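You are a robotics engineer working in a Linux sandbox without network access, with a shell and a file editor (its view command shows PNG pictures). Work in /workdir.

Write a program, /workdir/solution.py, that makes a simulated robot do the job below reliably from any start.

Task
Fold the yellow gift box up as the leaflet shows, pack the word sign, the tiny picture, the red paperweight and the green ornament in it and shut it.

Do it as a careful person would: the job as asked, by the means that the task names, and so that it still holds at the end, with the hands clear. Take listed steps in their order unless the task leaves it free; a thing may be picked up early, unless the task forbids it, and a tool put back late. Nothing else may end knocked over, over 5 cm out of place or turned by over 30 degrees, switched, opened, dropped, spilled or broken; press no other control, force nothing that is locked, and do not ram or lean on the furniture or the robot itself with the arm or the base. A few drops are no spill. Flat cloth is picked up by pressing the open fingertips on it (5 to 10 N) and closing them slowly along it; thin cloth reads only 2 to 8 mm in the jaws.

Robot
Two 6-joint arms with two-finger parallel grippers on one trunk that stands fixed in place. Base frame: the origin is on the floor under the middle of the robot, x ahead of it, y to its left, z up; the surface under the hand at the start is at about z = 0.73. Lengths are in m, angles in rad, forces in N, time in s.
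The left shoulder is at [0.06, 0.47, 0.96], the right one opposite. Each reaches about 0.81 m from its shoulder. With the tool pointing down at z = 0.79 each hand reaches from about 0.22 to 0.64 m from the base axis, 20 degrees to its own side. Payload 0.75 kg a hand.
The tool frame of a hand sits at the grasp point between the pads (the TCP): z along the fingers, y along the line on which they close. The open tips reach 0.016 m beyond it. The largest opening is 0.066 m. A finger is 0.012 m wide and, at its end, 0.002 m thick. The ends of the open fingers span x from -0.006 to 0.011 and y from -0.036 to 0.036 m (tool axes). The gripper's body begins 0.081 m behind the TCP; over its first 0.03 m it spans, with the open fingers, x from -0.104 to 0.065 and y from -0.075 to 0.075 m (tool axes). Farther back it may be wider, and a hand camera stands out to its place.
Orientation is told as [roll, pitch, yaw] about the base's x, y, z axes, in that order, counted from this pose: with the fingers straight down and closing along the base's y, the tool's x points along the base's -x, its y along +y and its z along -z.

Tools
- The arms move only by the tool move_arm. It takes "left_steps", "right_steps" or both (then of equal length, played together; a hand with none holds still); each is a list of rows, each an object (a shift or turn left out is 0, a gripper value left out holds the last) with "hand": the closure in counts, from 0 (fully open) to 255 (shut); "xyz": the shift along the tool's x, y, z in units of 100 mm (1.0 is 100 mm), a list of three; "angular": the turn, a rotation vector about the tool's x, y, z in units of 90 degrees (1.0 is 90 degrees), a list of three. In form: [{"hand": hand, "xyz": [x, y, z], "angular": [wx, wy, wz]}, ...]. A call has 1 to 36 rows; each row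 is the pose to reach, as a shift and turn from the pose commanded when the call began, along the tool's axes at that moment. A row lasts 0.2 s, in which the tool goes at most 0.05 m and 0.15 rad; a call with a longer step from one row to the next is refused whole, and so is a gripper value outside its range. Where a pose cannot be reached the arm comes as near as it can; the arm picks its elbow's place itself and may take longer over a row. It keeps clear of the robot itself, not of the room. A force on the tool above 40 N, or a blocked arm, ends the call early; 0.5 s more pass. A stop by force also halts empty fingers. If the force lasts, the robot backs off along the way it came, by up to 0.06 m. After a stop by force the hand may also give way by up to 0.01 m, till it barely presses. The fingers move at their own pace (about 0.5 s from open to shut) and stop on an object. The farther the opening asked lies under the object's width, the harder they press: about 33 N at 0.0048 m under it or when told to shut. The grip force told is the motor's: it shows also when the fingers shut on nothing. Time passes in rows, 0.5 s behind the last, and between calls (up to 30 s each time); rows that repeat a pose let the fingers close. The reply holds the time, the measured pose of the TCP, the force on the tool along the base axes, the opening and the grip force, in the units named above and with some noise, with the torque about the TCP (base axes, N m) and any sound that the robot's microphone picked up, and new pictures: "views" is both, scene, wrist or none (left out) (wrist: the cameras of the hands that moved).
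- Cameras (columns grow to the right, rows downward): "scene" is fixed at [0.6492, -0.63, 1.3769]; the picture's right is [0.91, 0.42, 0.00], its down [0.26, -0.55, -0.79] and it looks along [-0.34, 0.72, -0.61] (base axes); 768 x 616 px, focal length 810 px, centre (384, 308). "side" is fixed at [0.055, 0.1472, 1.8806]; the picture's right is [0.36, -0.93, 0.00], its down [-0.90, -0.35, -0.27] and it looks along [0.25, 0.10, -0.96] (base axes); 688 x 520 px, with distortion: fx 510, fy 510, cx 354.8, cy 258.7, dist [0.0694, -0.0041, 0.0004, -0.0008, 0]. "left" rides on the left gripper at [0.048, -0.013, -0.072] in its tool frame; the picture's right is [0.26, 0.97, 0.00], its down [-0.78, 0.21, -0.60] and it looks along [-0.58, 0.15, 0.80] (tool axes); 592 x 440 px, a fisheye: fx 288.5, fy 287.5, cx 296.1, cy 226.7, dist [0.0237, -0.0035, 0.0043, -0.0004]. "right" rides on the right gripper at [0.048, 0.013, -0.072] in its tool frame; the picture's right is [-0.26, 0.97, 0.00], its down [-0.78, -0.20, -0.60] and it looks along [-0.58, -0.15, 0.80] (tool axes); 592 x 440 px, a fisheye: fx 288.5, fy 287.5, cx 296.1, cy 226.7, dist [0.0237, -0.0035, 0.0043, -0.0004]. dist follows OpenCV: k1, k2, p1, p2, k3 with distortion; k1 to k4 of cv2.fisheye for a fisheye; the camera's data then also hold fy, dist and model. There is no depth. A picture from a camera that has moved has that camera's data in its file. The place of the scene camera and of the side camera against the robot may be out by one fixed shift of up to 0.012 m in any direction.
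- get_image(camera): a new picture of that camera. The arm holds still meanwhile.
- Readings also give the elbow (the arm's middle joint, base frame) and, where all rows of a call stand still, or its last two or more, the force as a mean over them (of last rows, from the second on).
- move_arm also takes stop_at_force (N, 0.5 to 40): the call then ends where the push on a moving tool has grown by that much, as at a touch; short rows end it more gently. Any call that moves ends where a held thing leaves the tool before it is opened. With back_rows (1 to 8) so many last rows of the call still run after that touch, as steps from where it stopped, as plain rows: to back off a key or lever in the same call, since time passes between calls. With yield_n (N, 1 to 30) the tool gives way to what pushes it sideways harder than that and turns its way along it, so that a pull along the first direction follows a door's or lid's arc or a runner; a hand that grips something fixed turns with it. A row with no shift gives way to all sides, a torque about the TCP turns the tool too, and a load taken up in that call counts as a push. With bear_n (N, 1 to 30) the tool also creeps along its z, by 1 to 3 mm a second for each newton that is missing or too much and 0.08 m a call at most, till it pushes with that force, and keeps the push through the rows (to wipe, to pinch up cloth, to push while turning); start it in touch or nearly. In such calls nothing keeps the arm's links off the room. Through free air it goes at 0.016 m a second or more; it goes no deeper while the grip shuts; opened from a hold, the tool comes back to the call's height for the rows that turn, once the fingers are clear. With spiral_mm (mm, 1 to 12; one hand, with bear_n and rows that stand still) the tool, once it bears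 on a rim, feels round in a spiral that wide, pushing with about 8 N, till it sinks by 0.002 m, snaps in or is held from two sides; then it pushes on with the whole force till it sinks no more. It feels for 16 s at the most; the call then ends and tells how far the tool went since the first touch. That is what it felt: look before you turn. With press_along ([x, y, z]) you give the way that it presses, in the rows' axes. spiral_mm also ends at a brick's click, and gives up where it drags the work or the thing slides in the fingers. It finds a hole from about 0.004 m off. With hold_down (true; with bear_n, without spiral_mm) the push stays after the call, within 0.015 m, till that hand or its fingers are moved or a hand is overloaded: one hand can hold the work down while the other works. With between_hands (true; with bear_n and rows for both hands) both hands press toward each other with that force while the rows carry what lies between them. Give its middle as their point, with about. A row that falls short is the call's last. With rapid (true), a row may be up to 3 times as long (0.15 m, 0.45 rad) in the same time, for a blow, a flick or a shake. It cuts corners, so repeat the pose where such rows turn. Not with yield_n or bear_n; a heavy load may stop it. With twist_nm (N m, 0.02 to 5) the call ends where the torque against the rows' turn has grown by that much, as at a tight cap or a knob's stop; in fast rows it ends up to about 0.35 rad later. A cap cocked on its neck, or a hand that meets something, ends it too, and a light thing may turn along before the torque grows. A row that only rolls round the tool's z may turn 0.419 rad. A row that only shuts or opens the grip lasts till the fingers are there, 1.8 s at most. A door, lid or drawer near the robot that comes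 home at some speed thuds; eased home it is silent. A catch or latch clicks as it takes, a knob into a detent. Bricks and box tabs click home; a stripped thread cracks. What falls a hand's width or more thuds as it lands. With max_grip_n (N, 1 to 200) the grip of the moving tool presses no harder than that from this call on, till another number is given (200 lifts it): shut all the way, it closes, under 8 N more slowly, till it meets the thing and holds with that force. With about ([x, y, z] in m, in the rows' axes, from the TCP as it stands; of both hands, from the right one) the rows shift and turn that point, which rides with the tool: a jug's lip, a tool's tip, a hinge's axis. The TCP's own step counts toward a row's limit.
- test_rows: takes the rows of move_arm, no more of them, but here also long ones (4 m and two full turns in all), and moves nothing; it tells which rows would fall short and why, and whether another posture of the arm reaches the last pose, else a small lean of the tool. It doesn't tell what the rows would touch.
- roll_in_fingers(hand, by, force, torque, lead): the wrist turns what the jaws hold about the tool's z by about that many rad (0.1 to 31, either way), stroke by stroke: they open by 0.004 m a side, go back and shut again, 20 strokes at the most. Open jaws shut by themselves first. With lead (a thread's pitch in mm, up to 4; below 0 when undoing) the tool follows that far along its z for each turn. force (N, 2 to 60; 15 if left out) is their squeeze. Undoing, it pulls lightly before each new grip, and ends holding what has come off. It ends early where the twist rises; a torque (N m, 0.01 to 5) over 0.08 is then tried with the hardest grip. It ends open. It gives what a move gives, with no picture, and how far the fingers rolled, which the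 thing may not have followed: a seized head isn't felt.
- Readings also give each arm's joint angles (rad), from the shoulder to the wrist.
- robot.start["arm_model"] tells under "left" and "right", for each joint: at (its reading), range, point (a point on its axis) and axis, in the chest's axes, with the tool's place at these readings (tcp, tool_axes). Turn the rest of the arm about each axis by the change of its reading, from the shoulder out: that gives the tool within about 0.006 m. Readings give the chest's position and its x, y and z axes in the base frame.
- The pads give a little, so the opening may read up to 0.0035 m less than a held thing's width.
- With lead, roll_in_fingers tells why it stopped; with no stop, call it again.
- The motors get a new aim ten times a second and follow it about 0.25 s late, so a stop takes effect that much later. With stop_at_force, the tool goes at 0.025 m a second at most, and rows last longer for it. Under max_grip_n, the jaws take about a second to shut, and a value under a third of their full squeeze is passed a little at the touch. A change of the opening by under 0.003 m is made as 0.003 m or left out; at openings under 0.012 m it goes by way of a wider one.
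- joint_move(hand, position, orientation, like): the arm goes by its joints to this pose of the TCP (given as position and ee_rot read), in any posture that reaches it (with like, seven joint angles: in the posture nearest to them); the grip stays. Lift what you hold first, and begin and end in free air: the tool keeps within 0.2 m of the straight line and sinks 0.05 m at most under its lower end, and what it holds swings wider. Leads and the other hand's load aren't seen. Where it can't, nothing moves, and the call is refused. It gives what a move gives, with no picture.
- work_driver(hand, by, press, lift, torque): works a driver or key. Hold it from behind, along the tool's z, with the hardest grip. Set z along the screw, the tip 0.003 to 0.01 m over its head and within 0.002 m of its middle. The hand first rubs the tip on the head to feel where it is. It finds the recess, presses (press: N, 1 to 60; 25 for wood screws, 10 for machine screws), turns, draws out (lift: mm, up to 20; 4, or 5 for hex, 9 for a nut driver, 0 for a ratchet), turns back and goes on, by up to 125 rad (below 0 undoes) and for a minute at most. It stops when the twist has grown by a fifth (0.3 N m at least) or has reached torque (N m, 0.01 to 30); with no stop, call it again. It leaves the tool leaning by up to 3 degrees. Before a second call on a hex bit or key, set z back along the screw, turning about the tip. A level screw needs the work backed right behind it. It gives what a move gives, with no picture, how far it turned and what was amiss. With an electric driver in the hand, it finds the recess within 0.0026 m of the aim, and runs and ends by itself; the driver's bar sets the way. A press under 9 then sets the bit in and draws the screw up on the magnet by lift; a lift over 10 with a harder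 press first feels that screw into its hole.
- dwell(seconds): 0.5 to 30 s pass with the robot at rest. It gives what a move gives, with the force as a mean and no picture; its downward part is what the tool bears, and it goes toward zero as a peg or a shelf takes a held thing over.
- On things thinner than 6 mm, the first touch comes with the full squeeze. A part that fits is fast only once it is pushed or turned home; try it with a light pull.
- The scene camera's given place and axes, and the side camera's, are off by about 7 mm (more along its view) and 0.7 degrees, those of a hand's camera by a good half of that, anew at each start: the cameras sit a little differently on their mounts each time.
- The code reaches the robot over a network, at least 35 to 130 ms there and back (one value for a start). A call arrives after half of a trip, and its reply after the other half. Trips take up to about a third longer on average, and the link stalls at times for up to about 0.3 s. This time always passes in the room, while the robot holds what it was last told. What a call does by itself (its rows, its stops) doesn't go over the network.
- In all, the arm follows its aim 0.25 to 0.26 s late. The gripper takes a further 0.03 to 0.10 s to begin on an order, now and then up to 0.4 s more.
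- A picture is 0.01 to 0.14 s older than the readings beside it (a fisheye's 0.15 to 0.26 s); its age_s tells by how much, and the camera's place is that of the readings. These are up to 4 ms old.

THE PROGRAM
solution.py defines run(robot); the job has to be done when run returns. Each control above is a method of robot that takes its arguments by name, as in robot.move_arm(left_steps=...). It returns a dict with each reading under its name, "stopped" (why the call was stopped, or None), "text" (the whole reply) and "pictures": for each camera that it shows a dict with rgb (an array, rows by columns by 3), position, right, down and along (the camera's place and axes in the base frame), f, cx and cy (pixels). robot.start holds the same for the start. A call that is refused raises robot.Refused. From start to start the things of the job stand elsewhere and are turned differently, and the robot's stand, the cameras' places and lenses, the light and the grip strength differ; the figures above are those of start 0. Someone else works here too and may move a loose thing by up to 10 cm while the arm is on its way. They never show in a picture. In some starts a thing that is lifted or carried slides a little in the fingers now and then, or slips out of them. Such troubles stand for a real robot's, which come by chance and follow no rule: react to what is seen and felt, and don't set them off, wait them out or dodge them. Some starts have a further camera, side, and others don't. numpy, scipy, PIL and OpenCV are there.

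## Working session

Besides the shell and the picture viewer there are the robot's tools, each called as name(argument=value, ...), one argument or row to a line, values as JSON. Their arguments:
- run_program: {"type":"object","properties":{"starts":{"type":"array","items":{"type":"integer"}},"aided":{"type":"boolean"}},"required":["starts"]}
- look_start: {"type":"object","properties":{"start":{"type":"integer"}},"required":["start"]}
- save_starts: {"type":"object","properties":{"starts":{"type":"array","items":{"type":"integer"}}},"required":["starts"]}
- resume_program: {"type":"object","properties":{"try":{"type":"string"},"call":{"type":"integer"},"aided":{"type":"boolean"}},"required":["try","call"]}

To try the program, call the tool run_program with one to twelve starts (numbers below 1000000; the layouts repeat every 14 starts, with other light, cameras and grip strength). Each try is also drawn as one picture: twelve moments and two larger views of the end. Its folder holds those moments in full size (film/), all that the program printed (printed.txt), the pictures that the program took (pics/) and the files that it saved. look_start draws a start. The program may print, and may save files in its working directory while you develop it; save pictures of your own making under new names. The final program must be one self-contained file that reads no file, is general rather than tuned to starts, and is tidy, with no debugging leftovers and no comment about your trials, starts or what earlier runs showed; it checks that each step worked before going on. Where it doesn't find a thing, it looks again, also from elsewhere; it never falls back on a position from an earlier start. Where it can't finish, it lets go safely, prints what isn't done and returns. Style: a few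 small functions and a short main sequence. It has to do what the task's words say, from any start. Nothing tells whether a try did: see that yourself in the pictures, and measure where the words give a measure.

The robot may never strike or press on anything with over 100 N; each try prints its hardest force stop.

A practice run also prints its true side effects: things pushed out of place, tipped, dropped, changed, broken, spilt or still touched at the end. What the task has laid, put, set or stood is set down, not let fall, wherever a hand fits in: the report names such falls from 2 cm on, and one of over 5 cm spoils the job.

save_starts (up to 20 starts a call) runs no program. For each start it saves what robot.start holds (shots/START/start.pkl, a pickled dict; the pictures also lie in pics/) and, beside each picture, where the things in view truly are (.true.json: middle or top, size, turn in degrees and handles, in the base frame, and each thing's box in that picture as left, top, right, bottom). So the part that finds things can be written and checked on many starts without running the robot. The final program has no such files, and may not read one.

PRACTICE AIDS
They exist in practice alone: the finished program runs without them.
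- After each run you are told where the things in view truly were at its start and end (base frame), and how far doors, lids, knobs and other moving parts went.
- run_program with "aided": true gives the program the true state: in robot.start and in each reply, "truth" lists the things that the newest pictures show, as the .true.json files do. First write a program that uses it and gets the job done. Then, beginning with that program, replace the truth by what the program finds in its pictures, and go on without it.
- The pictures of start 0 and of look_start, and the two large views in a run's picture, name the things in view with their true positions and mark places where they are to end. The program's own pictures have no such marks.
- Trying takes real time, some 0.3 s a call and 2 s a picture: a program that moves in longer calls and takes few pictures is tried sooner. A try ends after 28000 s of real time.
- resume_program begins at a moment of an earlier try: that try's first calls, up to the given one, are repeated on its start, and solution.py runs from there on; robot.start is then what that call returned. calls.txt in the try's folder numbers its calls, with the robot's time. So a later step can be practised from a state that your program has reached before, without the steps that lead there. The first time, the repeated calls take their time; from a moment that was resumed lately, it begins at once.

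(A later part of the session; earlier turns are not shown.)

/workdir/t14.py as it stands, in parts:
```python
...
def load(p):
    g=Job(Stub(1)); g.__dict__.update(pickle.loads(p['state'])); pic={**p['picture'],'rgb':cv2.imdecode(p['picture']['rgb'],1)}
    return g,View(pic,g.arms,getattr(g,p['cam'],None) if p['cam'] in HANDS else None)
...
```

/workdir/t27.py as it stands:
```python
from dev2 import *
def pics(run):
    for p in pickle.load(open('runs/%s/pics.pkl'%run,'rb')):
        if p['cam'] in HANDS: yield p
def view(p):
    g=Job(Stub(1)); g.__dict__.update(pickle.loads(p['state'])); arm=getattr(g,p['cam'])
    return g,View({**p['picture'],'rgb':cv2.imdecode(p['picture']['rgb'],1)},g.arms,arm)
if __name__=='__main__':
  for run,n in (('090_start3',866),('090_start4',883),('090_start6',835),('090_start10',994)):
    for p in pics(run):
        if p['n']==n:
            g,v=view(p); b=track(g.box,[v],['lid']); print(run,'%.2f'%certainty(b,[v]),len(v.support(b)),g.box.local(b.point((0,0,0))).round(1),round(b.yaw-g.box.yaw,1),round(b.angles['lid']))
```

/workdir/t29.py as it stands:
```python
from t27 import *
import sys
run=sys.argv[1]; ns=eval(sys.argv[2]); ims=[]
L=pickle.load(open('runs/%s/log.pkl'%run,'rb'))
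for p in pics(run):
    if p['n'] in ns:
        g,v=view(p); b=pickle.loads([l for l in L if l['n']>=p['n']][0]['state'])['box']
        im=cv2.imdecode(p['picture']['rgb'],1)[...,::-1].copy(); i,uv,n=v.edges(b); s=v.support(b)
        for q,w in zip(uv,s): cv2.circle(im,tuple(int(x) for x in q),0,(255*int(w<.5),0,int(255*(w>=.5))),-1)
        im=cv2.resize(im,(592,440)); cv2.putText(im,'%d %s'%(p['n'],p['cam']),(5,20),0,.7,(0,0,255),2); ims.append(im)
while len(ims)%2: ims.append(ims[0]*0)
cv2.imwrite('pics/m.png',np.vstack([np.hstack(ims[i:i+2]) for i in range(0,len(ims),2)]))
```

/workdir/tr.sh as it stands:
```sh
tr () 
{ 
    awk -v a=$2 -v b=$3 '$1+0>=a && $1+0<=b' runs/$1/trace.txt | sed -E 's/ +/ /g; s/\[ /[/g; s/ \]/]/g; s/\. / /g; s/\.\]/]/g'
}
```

```bash
cd /workdir; . ./tr.sh; tr 092_start11 404 458 | grep " l r" | awk 'NR<10||NR%3==0' | cut -c1-120; echo;  tr 092_start11 549 580 | grep -v " l r" | cut -c1-120; python3 t29.py 092_start11 "list(range(423,428))+list(range(463,473))"
```

```text
407 l r25 [-113.8 61.9 85.3] [-68.1 61.8 87.3] F [1 -0 2] o 45.8 g 0.0 miss [-0.8 -1.1 -1.1]
408 l r7 [-108.2 30.8 42.9] [-62.5 30.6 45] F [-4 2 4] o 45.8 g 0.1 miss [2.4 -0.7 1.6]
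409 l r5 [-108.8 21.9 30.4] [-63.1 21.8 32.7] F [-4 3 4] o 45.8 g 0.0 miss [1.1 -0.9 1.5]
410 l r3 [-109.3 19.5 25.7] [-63.6 19.4 28.2] F [-5 2 4] o 45.8 g 0.1 miss [0.4 -0.5 1]
411 l r6 [-86.3 18.6 26.5] [-84.4 18.6 26.6] F [2 2 8] o 1.9 g 33.1 miss [1.3 -1.4 0.6]
412 l r6 [-90.1 22.7 46.8] [-88.2 22.7 46.9] F [6 -3 -7] o 1.9 g 33.0 miss [-2.4 -1.2 -0.9]
418 l r6 [-85.9 19.8 26.6] [-84 19.8 26.8] F [-5 3 5] o 1.9 g 32.9 miss [1.8 -0.1 0.7]
419 l r4 [-85.7 19.9 26.3] [-83.8 19.9 26.4] F [-3 4 20] o 1.9 g 32.3 miss [2 -0.1 0.4]
420 l r13 [-85.1 20.8 26.2] [-83.2 20.8 26.3] F [-1 10 20] o 1.9 g 32.7 miss [2.6 0.7 0.3]
433 l r2 [-87.3 17 26.1] [-85.4 16.9 26.2] F [-3 3 19] o 1.9 g 32.9 miss [3.7 0.7 0.2]
436 l r2 [-87 16.6 26.1] [-85.1 16.5 26.3] F [-1 6 21] o 1.9 g 32.7 miss [3.9 0.3 0.2]
439 l r2 [-86.6 16.8 26.2] [-84.7 16.8 26.3] F [-1 5 19] o 1.9 g 33.5 miss [4.3 0.6 0.2]
442 l r2 [-86.2 16.6 25.9] [-84.3 16.5 26.1] F [-0 1 18] o 1.9 g 33.4 miss [4.7 0.3 0]
445 l r2 [-86.1 16.5 26] [-84.2 16.4 26.1] F [1 1 18] o 1.9 g 33.4 miss [4.7 0.2 0]
448 l r5 [-85.5 17.8 26.2] [-83.3 17.7 26.3] F [1 2 18] o 2.2 g 33.1 miss [5.5 1.5 0.2]
451 l r5 [-84.6 17.7 26] [-82.7 17.7 26.1] F [3 0 14] o 1.9 g 32.4 miss [6.2 1.4 0]
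454 l r6 [-84.3 18 25.8] [-82.4 17.9 25.9] F [1 2 17] o 1.9 g 33.1 miss [6.5 1.7 -0.1]
457 l r4 [-84.5 17.3 25.5] [-82.6 17.2 25.7] F [-1 2 17] o 1.9 g 33.0 miss [6.4 1 -0.4]

550 r r27 [1.9 -120.3 106.3] [1.4 -62 137.3] F [-1 -8 1] o 66.0 g 0.2 miss [1.6 -0 0.3]
551 r r7 [0.1 -120.8 49.8] [-0.2 -62.4 80.6] F [0 1 4] o 66.0 g 0.1 miss [-0.1 -0.4 -1.3]
552 r r4 [-1 -121.3 35.8] [-0.7 -62.9 66.4] F [-0 -0 4] o 66.0 g 0.1 miss [-0.8 -0.9 -0.4]
553 r r2 [0.4 -119.8 31.1] [0.3 -61.6 62.2] F [0 2 3] o 66.0 g 0.1 miss [0.3 0.4 0.1]
554 r r2 [1.5 -105.1 27.2] [1.1 -46.9 58.3] F [-1 -9 2] o 66.0 g 0.1 miss [1.2 0.1 0.2]
555 r r2 [1.1 -88.9 25.1] [0.9 -30.9 56.4] F [-2 -11 3] o 66.0 g 0.0 miss [1 0.1 1.2]
556 r r2 [2.1 -74.2 25.1] [2 -16.1 56.3] F [-2 -16 4] o 66.0 g 0.1 miss [2 -1.1 2.1]
557 r r2 [6 -72.1 25.2] [5.9 -23.7 50.4] F [1 -1 4] o 54.5 g 0.5 miss [5.9 1 3]
558 r r2 [5.9 -72.8 23.3] [6.1 -33.3 42] F [-0 -13 4] o 43.7 g 1.1 miss [5.9 0.3 0.7]
559 r r2 [4.4 -73 21.7] [4.4 -41.4 33.8] F [-2 -11 4] o 33.8 g 0.7 miss [4.4 -0.3 -1.2]
560 r r2 [3.1 -72.3 18] [3.1 -45 25.6] F [-1 -13 7] o 28.3 g 2.5 miss [3.1 -2.1 -3.1]
561 r r2 [1.6 -73.4 14.6] [1.7 -42.8 20.6] F [-1 -12 2] o 31.2 g 0.3 miss [1.7 -0.4 -2.6]
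562 r r2 [0.9 -72.2 14] [0.8 -43.5 17.1] F [-1 -14 3] o 28.8 g 1.4 miss [0.8 0 -0.9]
563 r r2 [0.6 -72.5 10.3] [0.5 -43.7 11.3] F [-3 -16 4] o 28.8 g 1.1 miss [0.6 -0.1 -1.7]
564 r r2 [0.7 -72.8 7.1] [0.7 -44 7.2] F [-2 -13 3] o 28.8 g 1.1 miss [0.7 -0.4 -0.9]
565 r r5 [2.2 -68.1 6] [2.1 -59.7 5.9] F [3 19 -6] o 8.4 g 23.1 miss [2.1 -1.9 -2]
566 r r5 [-0.7 -71.5 5.4] [-0.8 -60 7.9] F [2 18 -7] o 11.8 g 33.0 miss [-0.7 -0.8 -1.4]
567 r r5 [0.1 -71 7.7] [0 -62.6 7.4] F [-3 -21 3] o 8.4 g 30.2 miss [0.1 -1.6 -0.4]
568 r r5 [-1.1 -72.1 4.4] [-1.2 -60.5 6.8] F [2 19 -9] o 11.8 g 32.7 miss [-1.2 -1.3 -2.4]
569 r r5 [0.4 -70.7 7.3] [0.3 -62.5 7] F [-2 -22 3] o 8.2 g 32.7 miss [0.4 -1.5 -0.8]
570 r r6 [-2.1 -73.2 3] [-2.1 -59.9 6.4] F [2 17 -9] o 13.7 g 32.8 miss [-2.1 -1.5 -3.3]
571 r r6 [-0.1 -71.3 6.7] [-0.2 -62.9 6.1] F [-2 -21 2] o 8.4 g 33.5 miss [-0.2 -2 -1.6]
572 r r6 [-2.9 -73.6 2.2] [-2.9 -60.4 5.6] F [1 12 -10] o 13.7 g 33.5 miss [-2.9 -1.9 -4.1]
573 r r5 [-0.5 -71.6 5.7] [-0.6 -63.4 5.6] F [-2 -10 3] o 8.2 g 31.9 miss [-0.5 -2.3 -2.3]
574 r r4 [-0.7 -71.7 5.6] [-0.8 -63.5 5.6] F [2 19 -7] o 8.2 g 32.5 miss [-0.7 -1.4 -2.4]
575 r r7 [-0.2 -98.8 9] [-1.2 -33.3 8.9] F [0 3 -5] o 65.5 g 0.1 miss [-0 1.4 3.4]
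576 r r1 [-0.3 -98.8 9.3] [-1.2 -33.3 9] F [0 10 -4] o 65.5 g 0.1 miss [-0 -0 0.2]
577 r r6 [-0.5 -98.5 69.5] [-1.6 -33 69.6] F [0 3 -5] o 65.5 g 0.0 miss [-0.3 0.3 0.6]
578 r r5 [-0.4 -97.3 71.7] [-1.4 -31.8 71.9] F [-0 1 -6] o 65.5 g 0.0 miss [0.2 1.1 2.3]
579 r r8 [-0.9 -98.1 139.9] [-2.3 -32.7 140.1] F [0 2 -5] o 65.5 g 0.0 miss [-0.5 0.4 0.5]
580 r r36 [61.8 -254.3 234.5] [123.9 -275.2 234.3] F [5 10 1] o 65.5 g 0.0 miss [6.8 108.5 0.4]
```

View /workdir/pics/m.png

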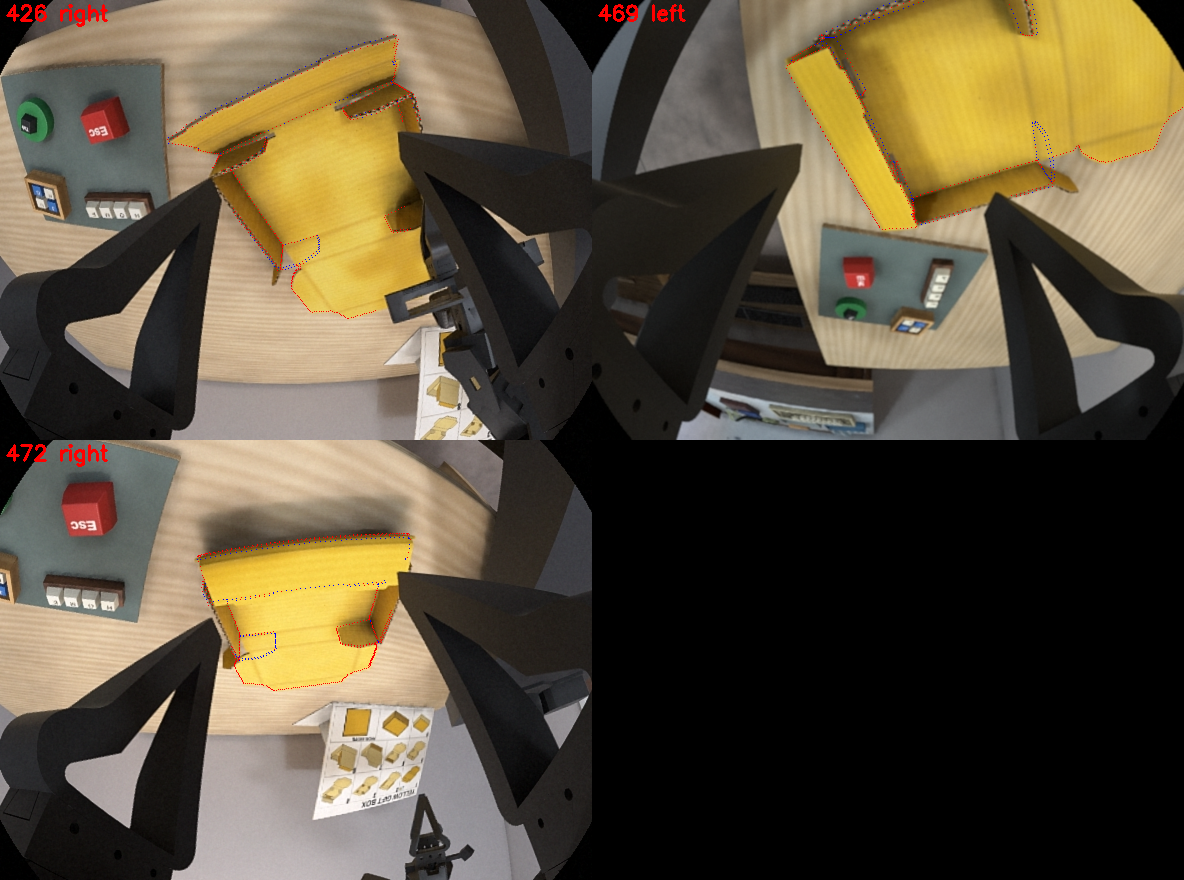

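```bash
cd /workdir; . ./tr.sh; tr 092_start1 31 66 | cut -c1-120; grep -n "settle" runs/092_start1/log.txt | head -3; echo; tr 092_start19 34 64 | cut -c1-120;  grep -n "settle" runs/092_start19/log.txt | head -3
```

```text
31 r r27 [98.8 55.1 81.5] F [1 -9 2] o 0.0 g 17.4 miss [-1 0.2 0.9]
32 r r7 [100.3 53.5 24.6] F [-0 -2 4] o 0.0 g 18.0 miss [0.4 -1.5 -1]
33 r r4 [99.3 55 11.6] F [2 -12 4] o 0.0 g 17.9 miss [-0.5 0 1]
34 r r9 [100.2 54.5 4.7] F [6 -11 26] o 0.0 g 17.8 miss [0.3 -0.4 -0.8]
35 l r16 [-132.7 50.2 74.7] [-77.1 50.1 81.4] F [2 -1 4] o 56.0 g 0.0 miss [0.4 0.1 -0.3]
36 l r7 [-132.5 50.1 19.8] [-77 50.2 26.7] F [2 -1 4] o 56.0 g 0.0 miss [0.4 0.1 -0.2]
37 l r4 [-134 50.1 5] [-78.4 50.1 11.7] F [0 -0 4] o 56.0 g 0.1 miss [-1 0.1 -0.1]
38 l r5 [-136 50.7 -0.2] [-79.8 50.7 6.1] F [-8 1 15] o 56.5 g 1.3 miss [-2.5 0.6 0.6]
39 l r2 [-136 50.7 -0.1] [-79.6 50.7 6.2] F [-5 0 7] o 56.8 g 2.1 miss [-2.4 0.6 0.5]
40 l r2 [-135.4 50.6 0.1] [-79.8 50.5 6.4] F [-3 -1 -2] o 56.0 g 0.1 miss [-2.3 0.5 0.3]
41 l r2 [-134.7 50.2 0.1] [-79 50.1 6.5] F [-3 0 -6] o 56.0 g 0.0 miss [-1.5 0.1 -0.1]
42 l r2 [-134.3 50.3 0.3] [-78.7 50.2 6.8] F [-2 0 -6] o 56.0 g 0.0 miss [-1.2 0.2 -0.3]
43 l r2 [-128.4 49.8 1] [-72.8 49.6 7.8] F [-7 0 2] o 56.0 g 0.0 miss [2 -0.3 0.6]
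44 l r2 [-126.2 49.6 1.3] [-70.6 49.3 8.1] F [-6 0 3] o 56.0 g 0.1 miss [1.4 -0.6 0.8]
45 l r2 [-125.3 49.6 0.7] [-69.4 49.7 7.6] F [-9 1 2] o 56.3 g 1.4 miss [-0.2 -0.3 0.4]
46 l r2 [-125.1 49.8 0.7] [-68.7 49.6 7.5] F [-8 -0 1] o 56.8 g 1.7 miss [0.3 -0.3 0.2]
47 l r2 [-125.1 49.8 1] [-68.1 50.1 7.8] F [-11 1 -0] o 57.4 g 2.7 miss [0.7 -0.1 0.4]
48 l r5 [-124.5 50.1 -0.3] [-67.2 49.8 6.6] F [-12 1 9] o 57.7 g 3.5 miss [1.4 -0 0.2]
49 l r5 [-124.4 50.1 -0.3] [-66.8 50.2 6.7] F [-14 2 8] o 58.0 g 5.4 miss [1.6 0.2 0.2]
50 l r5 [-124.5 49.9 3.5] [-67.8 49.7 10.2] F [-3 -0 -9] o 57.1 g 2.9 miss [1.2 -0.1 -0.6]
51 l r5 [-124.6 50.2 7.3] [-67.3 50 14.2] F [-5 -1 -8] o 57.7 g 3.6 miss [1.2 0.2 -1.1]
52 l r5 [-124.1 50 17.3] [-67.4 49.9 24.1] F [-8 0 -8] o 57.1 g 3.1 miss [0.8 0 -0.6]
53 l r5 [-122.3 49.9 32] [-65.4 49.8 38.8] F [-8 1 -8] o 57.4 g 3.1 miss [1.1 -0.1 -0.5]
54 l r5 [-110.5 50.4 52.7] [-55.2 50.3 61.1] F [-1 -1 -6] o 56.0 g 0.1 miss [8.4 0.4 4.7]
55 l r5 [-105.6 50.2 73.1] [-50.3 50.2 81.5] F [-2 -0 -7] o 56.0 g 0.0 miss [7.2 0.2 3.9]
56 l r5 [-97.9 50.4 94.4] [-42.5 50.3 102.6] F [-0 -1 -6] o 56.0 g 0.0 miss [5.9 0.4 3.1]
57 l r5 [-85.5 50 118.6] [-30.1 49.9 126.5] F [-1 -0 -7] o 56.0 g 0.0 miss [4 -0.1 1.5]
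58 l r4 [-74 50.6 133.8] [-18.5 50.4 141.3] F [-9 1 -1] o 56.0 g 0.0 miss [2.5 0.5 -1.1]
60 l r14 [-116.8 50.3 17.9] [-61.4 50.3 26] F [3 0 4] o 56.0 g 0.0 miss [7.3 0.4 4.3]
61 l r4 [-134.1 51.3 17.9] [-78.7 51.2 26.2] F [6 -1 -5] o 56.0 g 0.0 miss [0.7 1 0]
62 l r1 [-134.2 51.2 18] [-78.8 51.1 26.3] F [5 -0 -4] o 56.0 g 0.1 miss [-0.1 -0.1 0.1]
63 l r6 [-133.3 51.5 68] [-77.9 51.6 76.3] F [1 1 -8] o 56.0 g 0.0 miss [0.8 0.2 0.2]
64 l r5 [-136.1 51.3 68.4] [-72.7 51.4 78] F [-0 0 -6] o 64.1 g 0.2 miss [1.2 -0.1 1]
65 l r8 [-148 50.7 136.5] [-84.6 50.7 146.2] F [0 -0 -7] o 64.1 g 0.0 miss [-0.3 -0.8 -0.1]
66 l r15 [-167.1 160.4 234] [-120.7 116.2 234.9] F [2 0 -4] o 64.1 g 0.0 miss [-0 -1.9 0.4]
4:  settle 18 left 50,[ 0.1  0.  -1. ]x+0,False hold [102.  50.] [-0.2  0.4 -0.9]
7:  settle 19 left 50,[ 0.1  0.  -1. ]x+0,False hold [102.  50.] [-0.2  0.4 -0.9]
10:  settle 19 left 50,[ 0.1  0.  -1. ]x+0,False hold [102.  50.] [-0.2  0.4 -0.9]

34 r r9 [99.5 7.2 3.1] F [11 -5 23] o 0.0 g 25.8 miss [-0 1.6 -0.8]
35 l r11 [-132.6 -0.5 75.6] [-77.1 -0.7 82.2] F [-8 -5 2] o 55.9 g 0.0 miss [0.4 -0.6 0.5]
36 l r7 [-132.5 0.1 21.3] [-77 0.3 28] F [2 1 4] o 55.9 g 0.1 miss [0.5 0.2 1.2]
37 l r5 [-133.1 -2.9 4.1] [-77.6 -3 10.7] F [-2 -1 3] o 55.9 g 0.0 miss [-0.1 -2.8 -1]
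38 l r5 [-132.6 -2 -0.2] [-76.8 -2.1 6.7] F [-5 -3 11] o 56.2 g 1.4 miss [0.5 -2 0.9]
39 l r2 [-132.6 -2.1 -0.2] [-76.8 -2 6.7] F [-6 -4 6] o 56.2 g 1.1 miss [0.5 -2 0.7]
40 l r2 [-132.5 -1.4 -0.2] [-77 -1.2 6.6] F [1 0 -0] o 55.9 g 0.1 miss [0.4 -1.2 0.2]
41 l r2 [-132.2 -1 -0.1] [-76.8 -0.9 6.8] F [4 2 -5] o 55.9 g 0.2 miss [0.7 -0.9 -0.1]
42 l r2 [-132.2 -1 0.1] [-76.8 -0.9 7] F [3 1 -5] o 55.9 g 0.1 miss [0.7 -0.9 -0.3]
43 l r2 [-132.2 -0.6 0.3] [-76.8 -0.5 7.2] F [6 5 -5] o 55.9 g 0.1 miss [0.7 -0.5 -0.5]
44 l r2 [-130.1 1.1 1.5] [-74.6 1.1 8.6] F [-7 -6 2] o 55.9 g 0.0 miss [0.1 1.1 0.8]
45 l r2 [-127.8 1.1 0.9] [-72.3 0.9 8] F [-8 -5 2] o 55.9 g 0.0 miss [-0.3 1 0.5]
46 l r2 [-123.1 -0.9 1.4] [-67.7 -1.1 8.4] F [-9 -5 3] o 55.9 g 0.4 miss [1.8 -0.9 0.8]
47 l r2 [-122.9 -0.8 1.3] [-67.1 -1.1 8.4] F [-10 -4 3] o 56.2 g 1.6 miss [2.1 -0.9 1]
48 l r2 [-122.8 -0.5 1.3] [-66.6 -0.6 8.5] F [-9 -2 1] o 56.6 g 2.2 miss [2.4 -0.5 1.1]
49 l r5 [-122.8 -0.2 -0.3] [-66.3 -0.3 7.2] F [-12 -5 9] o 57.0 g 3.6 miss [2.5 -0.3 0.8]
50 l r5 [-122.7 -0.2 -0.2] [-66.2 0 7.1] F [-15 -6 4] o 57.0 g 3.6 miss [2.6 -0.1 0.9]
51 l r5 [-122.8 -0.1 3.4] [-65.9 -0.1 10.8] F [0 5 -8] o 57.3 g 4.2 miss [2.7 -0.1 0]
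52 l r5 [-122.6 0.2 7.3] [-65.8 0.1 14.7] F [0 5 -8] o 57.3 g 3.2 miss [2.8 0.1 -0.5]
53 l r5 [-122.1 0.1 16.9] [-65.5 0 24.1] F [-7 0 -7] o 57.0 g 3.7 miss [2.7 0.1 -0.5]
54 l r5 [-120.4 -0.2 31.8] [-63.9 -0.5 39.3] F [-6 2 -7] o 57.0 g 2.5 miss [2.5 -0.4 -0.1]
55 l r5 [-117.1 -0.2 49] [-60.7 -0.5 56.7] F [-6 2 -6] o 57.0 g 2.8 miss [2.6 -0.4 1.1]
56 l r5 [-96.1 -15.5 71.2] [-40.9 -17.2 79.7] F [1 0 -6] o 55.9 g 0.0 miss [16.7 -16.3 2.5]
57 l r5 [-89.2 -14.1 92.3] [-33.9 -15.3 100.8] F [1 -0 -6] o 55.9 g 0.0 miss [14.5 -14.6 1.5]
58 l r5 [-76.5 -14.6 115.8] [-21.2 -15.9 123.9] F [-11 -6 -0] o 55.9 g 0.0 miss [12.8 -15.1 -0.8]
59 l r4 [-65.2 -14.5 131.6] [-9.9 -15.5 139.2] F [-9 -5 0] o 55.9 g 0.0 miss [11.1 -14.7 -2.9]
61 l r14 [-111.8 -7.9 17.4] [-56.5 -8.7 25.5] F [2 1 3] o 55.9 g 0.1 miss [12.3 -8.3 4.1]
62 l r4 [-127.9 -6.1 17.2] [-72.6 -7 25.6] F [9 6 -6] o 55.9 g 0.1 miss [1.8 1.7 -0.1]
63 l r1 [-127.6 -6.4 17.3] [-72.4 -7.4 25.8] F [7 4 -6] o 55.9 g 0.0 miss [0.2 -0.3 0.2]
64 l r6 [-129 -4.9 67.5] [-73.7 -5.9 75.9] F [-0 1 -6] o 55.9 g 0.0 miss [-1.1 1.1 0.3]
4:  settle 29 left 0,[ 0.1  0.  -1. ]x+0,False hold [102.  -0.] [-0.1  0.1 -1. ]
7:  settle 29 left 0,[ 0.1  0.  -1. ]x+0,False hold [102.  -0.] [-0.1  0.1 -1. ]
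10:  settle 29 left 0,[ 0.1  0.  -1. ]x+0,False hold [102.   0.] [-0.1  0.1 -1. ]
```

```bash
cd /workdir; . ./tr.sh; tr 092_start19 125 155 | cut -c1-120; echo; tr 092_start11 36 62 | cut -c1-120
```

```text
125 r r9 [99.6 4.8 3.1] F [7 -2 23] o 0.0 g 26.2 miss [0.1 -0.7 -0.8]
126 l r11 [-132.7 -1.2 75.4] [-77.2 -1.2 82] F [-8 -5 2] o 55.9 g 0.1 miss [0.3 -1.2 0.3]
127 l r7 [-132 -1.4 19.5] [-76.5 -1.4 26.1] F [1 1 4] o 55.9 g 0.1 miss [1 -1.4 -0.6]
128 l r4 [-131 -1.5 4.2] [-75.5 -1.5 11.3] F [3 2 2] o 55.9 g 0.1 miss [1.9 -1.5 -0.7]
129 l r5 [-131.8 -1.1 -0.1] [-76.3 -1 7] F [1 -0 8] o 55.9 g 0.1 miss [1.1 -1.1 1]
130 l r2 [-131.8 -1.1 -0.1] [-76.4 -1 6.8] F [-1 -0 4] o 55.9 g 0.1 miss [1.1 -1.1 0.7]
131 l r2 [-132.3 -1.4 -0.1] [-76.8 -1.4 6.7] F [0 0 -1] o 55.9 g 0.1 miss [0.7 -1.4 0.3]
132 l r2 [-133.6 -1.8 0.2] [-78.1 -1.8 6.7] F [6 4 -6] o 55.9 g 0.1 miss [-0.6 -1.7 0]
133 l r2 [-133.4 -1.3 0.4] [-77.9 -1.4 6.9] F [6 5 -6] o 55.9 g 0.0 miss [-0.4 -1.3 -0.2]
134 l r2 [-131.2 0 0.9] [-75.8 -0.1 7.8] F [-8 -5 4] o 55.9 g 0.1 miss [-1 -0 0.5]
135 l r2 [-127.3 0.7 1.4] [-71.8 0.3 8.3] F [-7 -6 3] o 55.9 g 0.0 miss [0.3 0.4 0.9]
136 l r2 [-124.2 -0.7 2.2] [-68.4 -1.2 9.1] F [-8 -6 3] o 56.2 g 0.5 miss [0.9 -1 1.8]
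137 l r2 [-123.9 -1.1 2.2] [-68.1 -1.2 8.9] F [-8 -5 2] o 56.2 g 0.7 miss [1.3 -1.2 2.1]
138 l r2 [-124.2 -1.4 2.2] [-67.6 -1.5 9] F [-13 -5 3] o 57.0 g 2.8 miss [1.4 -1.5 2.5]
139 l r5 [-123.7 -1.1 -0.2] [-66.8 -1.2 7] F [-6 0 14] o 57.3 g 4.7 miss [1.9 -1.1 1.6]
140 l r5 [-123.7 -1.1 -0.3] [-67.2 -1.2 6.8] F [-13 -6 4] o 57.0 g 3.6 miss [1.7 -1.1 1.5]
141 l r5 [-123.9 -0.8 2.3] [-67 -0.7 9.4] F [2 7 -9] o 57.3 g 3.9 miss [1.7 -0.8 -0.3]
142 l r5 [-123.4 -1 6.7] [-66.8 -0.9 13.8] F [1 5 -8] o 57.0 g 3.5 miss [1.9 -0.9 -0.3]
143 l r5 [-123.1 -1 16.2] [-66.6 -1 23.4] F [-5 0 -6] o 57.0 g 2.8 miss [1.6 -0.9 -0.3]
144 l r5 [-121.6 -0.8 30.3] [-65 -0.8 37.5] F [-5 2 -8] o 57.0 g 3.1 miss [1.5 -0.7 -0.8]
145 l r5 [-118.5 -1.1 47.8] [-62 -1.1 55] F [-7 1 -6] o 57.0 g 2.9 miss [1.5 -1.1 0.5]
146 l r5 [-112.9 -1 67.1] [-56.4 -0.9 74.4] F [-8 2 -6] o 57.0 g 3.4 miss [0.9 -0.9 -1.3]
147 l r5 [-104 -1.3 89.5] [-47.5 -1.4 97.1] F [-6 3 -5] o 57.0 g 2.8 miss [0.6 -1.4 -0.9]
148 l r5 [-89.6 -1.3 115] [-33.1 -1.2 122.3] F [-15 -3 2] o 57.0 g 3.2 miss [0.6 -1.2 -1.1]
149 l r4 [-78.3 -1.5 130.6] [-21.8 -1.3 137.5] F [-19 -5 3] o 57.0 g 4.0 miss [-1.1 -1.3 -3.3]
151 l r14 [-123.1 -2.2 14.5] [-66.5 -2 21.5] F [-4 0 5] o 57.0 g 3.6 miss [2 -2 1.5]
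152 l r4 [-139.2 -3 14.4] [-83.7 -3 21.3] F [10 6 -6] o 55.9 g 0.1 miss [1.4 -0.9 -0.1]
153 l r1 [-139.5 -3.2 14.3] [-84 -2.9 21.2] F [8 6 -6] o 55.9 g 0.0 miss [-0.3 -0.1 -0.1]
154 l r6 [-140.1 -2.6 64] [-84.6 -2.8 70.8] F [0 1 -5] o 55.9 g 0.1 miss [-0.9 0.2 -0.5]
155 l r5 [-144.2 -2 65.2] [-80.6 -2.3 72.8] F [-1 -1 -5] o 64.0 g 0.1 miss [0 0.6 1.6]

36 l r7 [-132.9 -1.5 19.6] [-77.4 -1.8 26.3] F [-0 -1 3] o 55.9 g 0.1 miss [0.1 -1.6 -0.4]
37 l r4 [-133.7 -1.1 4.6] [-78.2 -1.5 11.1] F [-0 -0 4] o 55.9 g 0.0 miss [-0.7 -1.2 -0.6]
38 l r5 [-133 -0.5 -0.9] [-77.2 -0.5 6] F [-6 -1 9] o 56.2 g 0.0 miss [0.1 -0.5 0.1]
39 l r2 [-133 -0.5 -0.8] [-77.2 -0.5 6.1] F [-0 -0 3] o 56.2 g 0.3 miss [0.1 -0.5 0]
40 l r2 [-133.9 -0.9 -0.8] [-78.4 -1 5.8] F [4 -0 -2] o 55.9 g 0.0 miss [-0.8 -0.9 -0.5]
41 l r2 [-134.3 -0.4 -0.1] [-78.8 -0.5 6.4] F [4 1 -6] o 55.9 g 0.0 miss [-1.3 -0.5 -0.3]
42 l r2 [-128.5 1 0.2] [-73 0.9 7.1] F [-7 -3 3] o 55.9 g 0.0 miss [1.8 0.9 0.2]
43 l r2 [-125.3 0.3 0.8] [-69.8 0.3 7.7] F [-6 -2 2] o 55.9 g 0.1 miss [2.3 0.3 0.8]
44 l r2 [-123.2 -0.1 0.5] [-67.7 -0.1 7.5] F [-6 -1 2] o 55.9 g 0.1 miss [1.7 -0.1 0.8]
45 l r2 [-122 0.5 1.1] [-65.9 0 8.5] F [-4 0 4] o 56.6 g 2.6 miss [3.2 0.2 1.7]
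46 l r2 [-122 0.4 1] [-65.9 0.1 8.4] F [-10 -2 4] o 56.6 g 2.3 miss [3.2 0.2 1.9]
47 l r5 [-121.9 0.3 -1.1] [-65 -0.1 6.5] F [-8 -1 15] o 57.4 g 4.4 miss [3.6 0.1 1.3]
48 l r5 [-122 0.3 -1] [-65.6 -0 6.3] F [-14 -1 4] o 56.9 g 2.5 miss [3.3 0.1 1.3]
49 l r5 [-121.9 0.3 2.6] [-65.2 -0 10] F [-0 1 -8] o 57.1 g 3.7 miss [3.5 0.1 0.5]
50 l r5 [-121.7 0.2 6.6] [-65.1 -0.3 14] F [-1 1 -8] o 57.1 g 3.7 miss [3.6 -0.1 0.1]
51 l r5 [-121.2 0.3 16.7] [-64.8 -0.1 24] F [-4 0 -8] o 56.9 g 2.8 miss [3.5 0.1 0.5]
52 l r5 [-119.3 0.3 32.3] [-62.9 0 40] F [-4 -0 -8] o 56.9 g 2.3 miss [3.5 0.1 1.8]
53 l r5 [-116.5 0.3 48] [-60.1 0 55.5] F [-6 1 -6] o 56.9 g 3.3 miss [3.3 0.1 1.2]
54 l r5 [-109.8 0.4 69.2] [-53.5 0 76.8] F [-4 0 -6] o 56.9 g 2.6 miss [3.8 0.1 1.2]
55 l r5 [-101.3 0.2 90.2] [-45 -0 98] F [-5 1 -5] o 56.9 g 2.4 miss [3.2 -0 0.2]
56 l r5 [-83.1 -2.5 117.5] [-27.8 -2.8 125.7] F [-2 0 -3] o 55.9 g 0.0 miss [6.2 -2.8 2.1]
57 l r4 [-72.5 -2.8 131.3] [-17.1 -3.1 139] F [-7 -0 -0] o 55.9 g 0.0 miss [3.8 -3 -2]
59 l r14 [-116.2 -2.5 16.6] [-60.8 -2.7 24.5] F [2 0 4] o 55.9 g 0.1 miss [8 -2.6 4.4]
60 l r4 [-132.5 -3.3 16.6] [-77.3 -3.7 25] F [7 1 -5] o 55.9 g 0.1 miss [1.5 -0.9 0.2]
61 l r1 [-132.6 -3.4 16.6] [-77.3 -3.8 25] F [7 1 -6] o 55.9 g 0.0 miss [-0 -0.1 0]
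62 l r6 [-131.5 -2.5 67.8] [-76.2 -3 76.4] F [1 1 -6] o 55.9 g 0.0 miss [1 0.7 1.3]
```

```bash
cd /workdir; ls runs/092_start1; python3 - <<'E'
import pickle
L=pickle.load(open('runs/092_start1/log.pkl','rb'))
print(L[-1]['truth']['left side wall'] if 'left side wall' in L[-1]['truth'] else list(L[-1]['truth']))
E
grep -h "prise_side right" -A3 runs/09[0-2]_start*/log.txt runs/08[5-9]_start*/log.txt | grep "settle\|seen" | wc -l
```

```text
calls.txt
film
film.png
log.pkl
log.txt
pics
pics.pkl
printed.txt
solution.py
trace.txt
['yellow gift box', 'word sign', 'inside', 'tiny picture', 'red paperweight', 'green ornament', 'back wall', 'right back ear', 'right side', 'left back ear', 'lid', 'left side', 'right front ear', 'front wall', 'right lid wing', 'left lid wing', 'lid flap', 'inner wall', 'wall top', 'left front ear', 'gift board']
102
```

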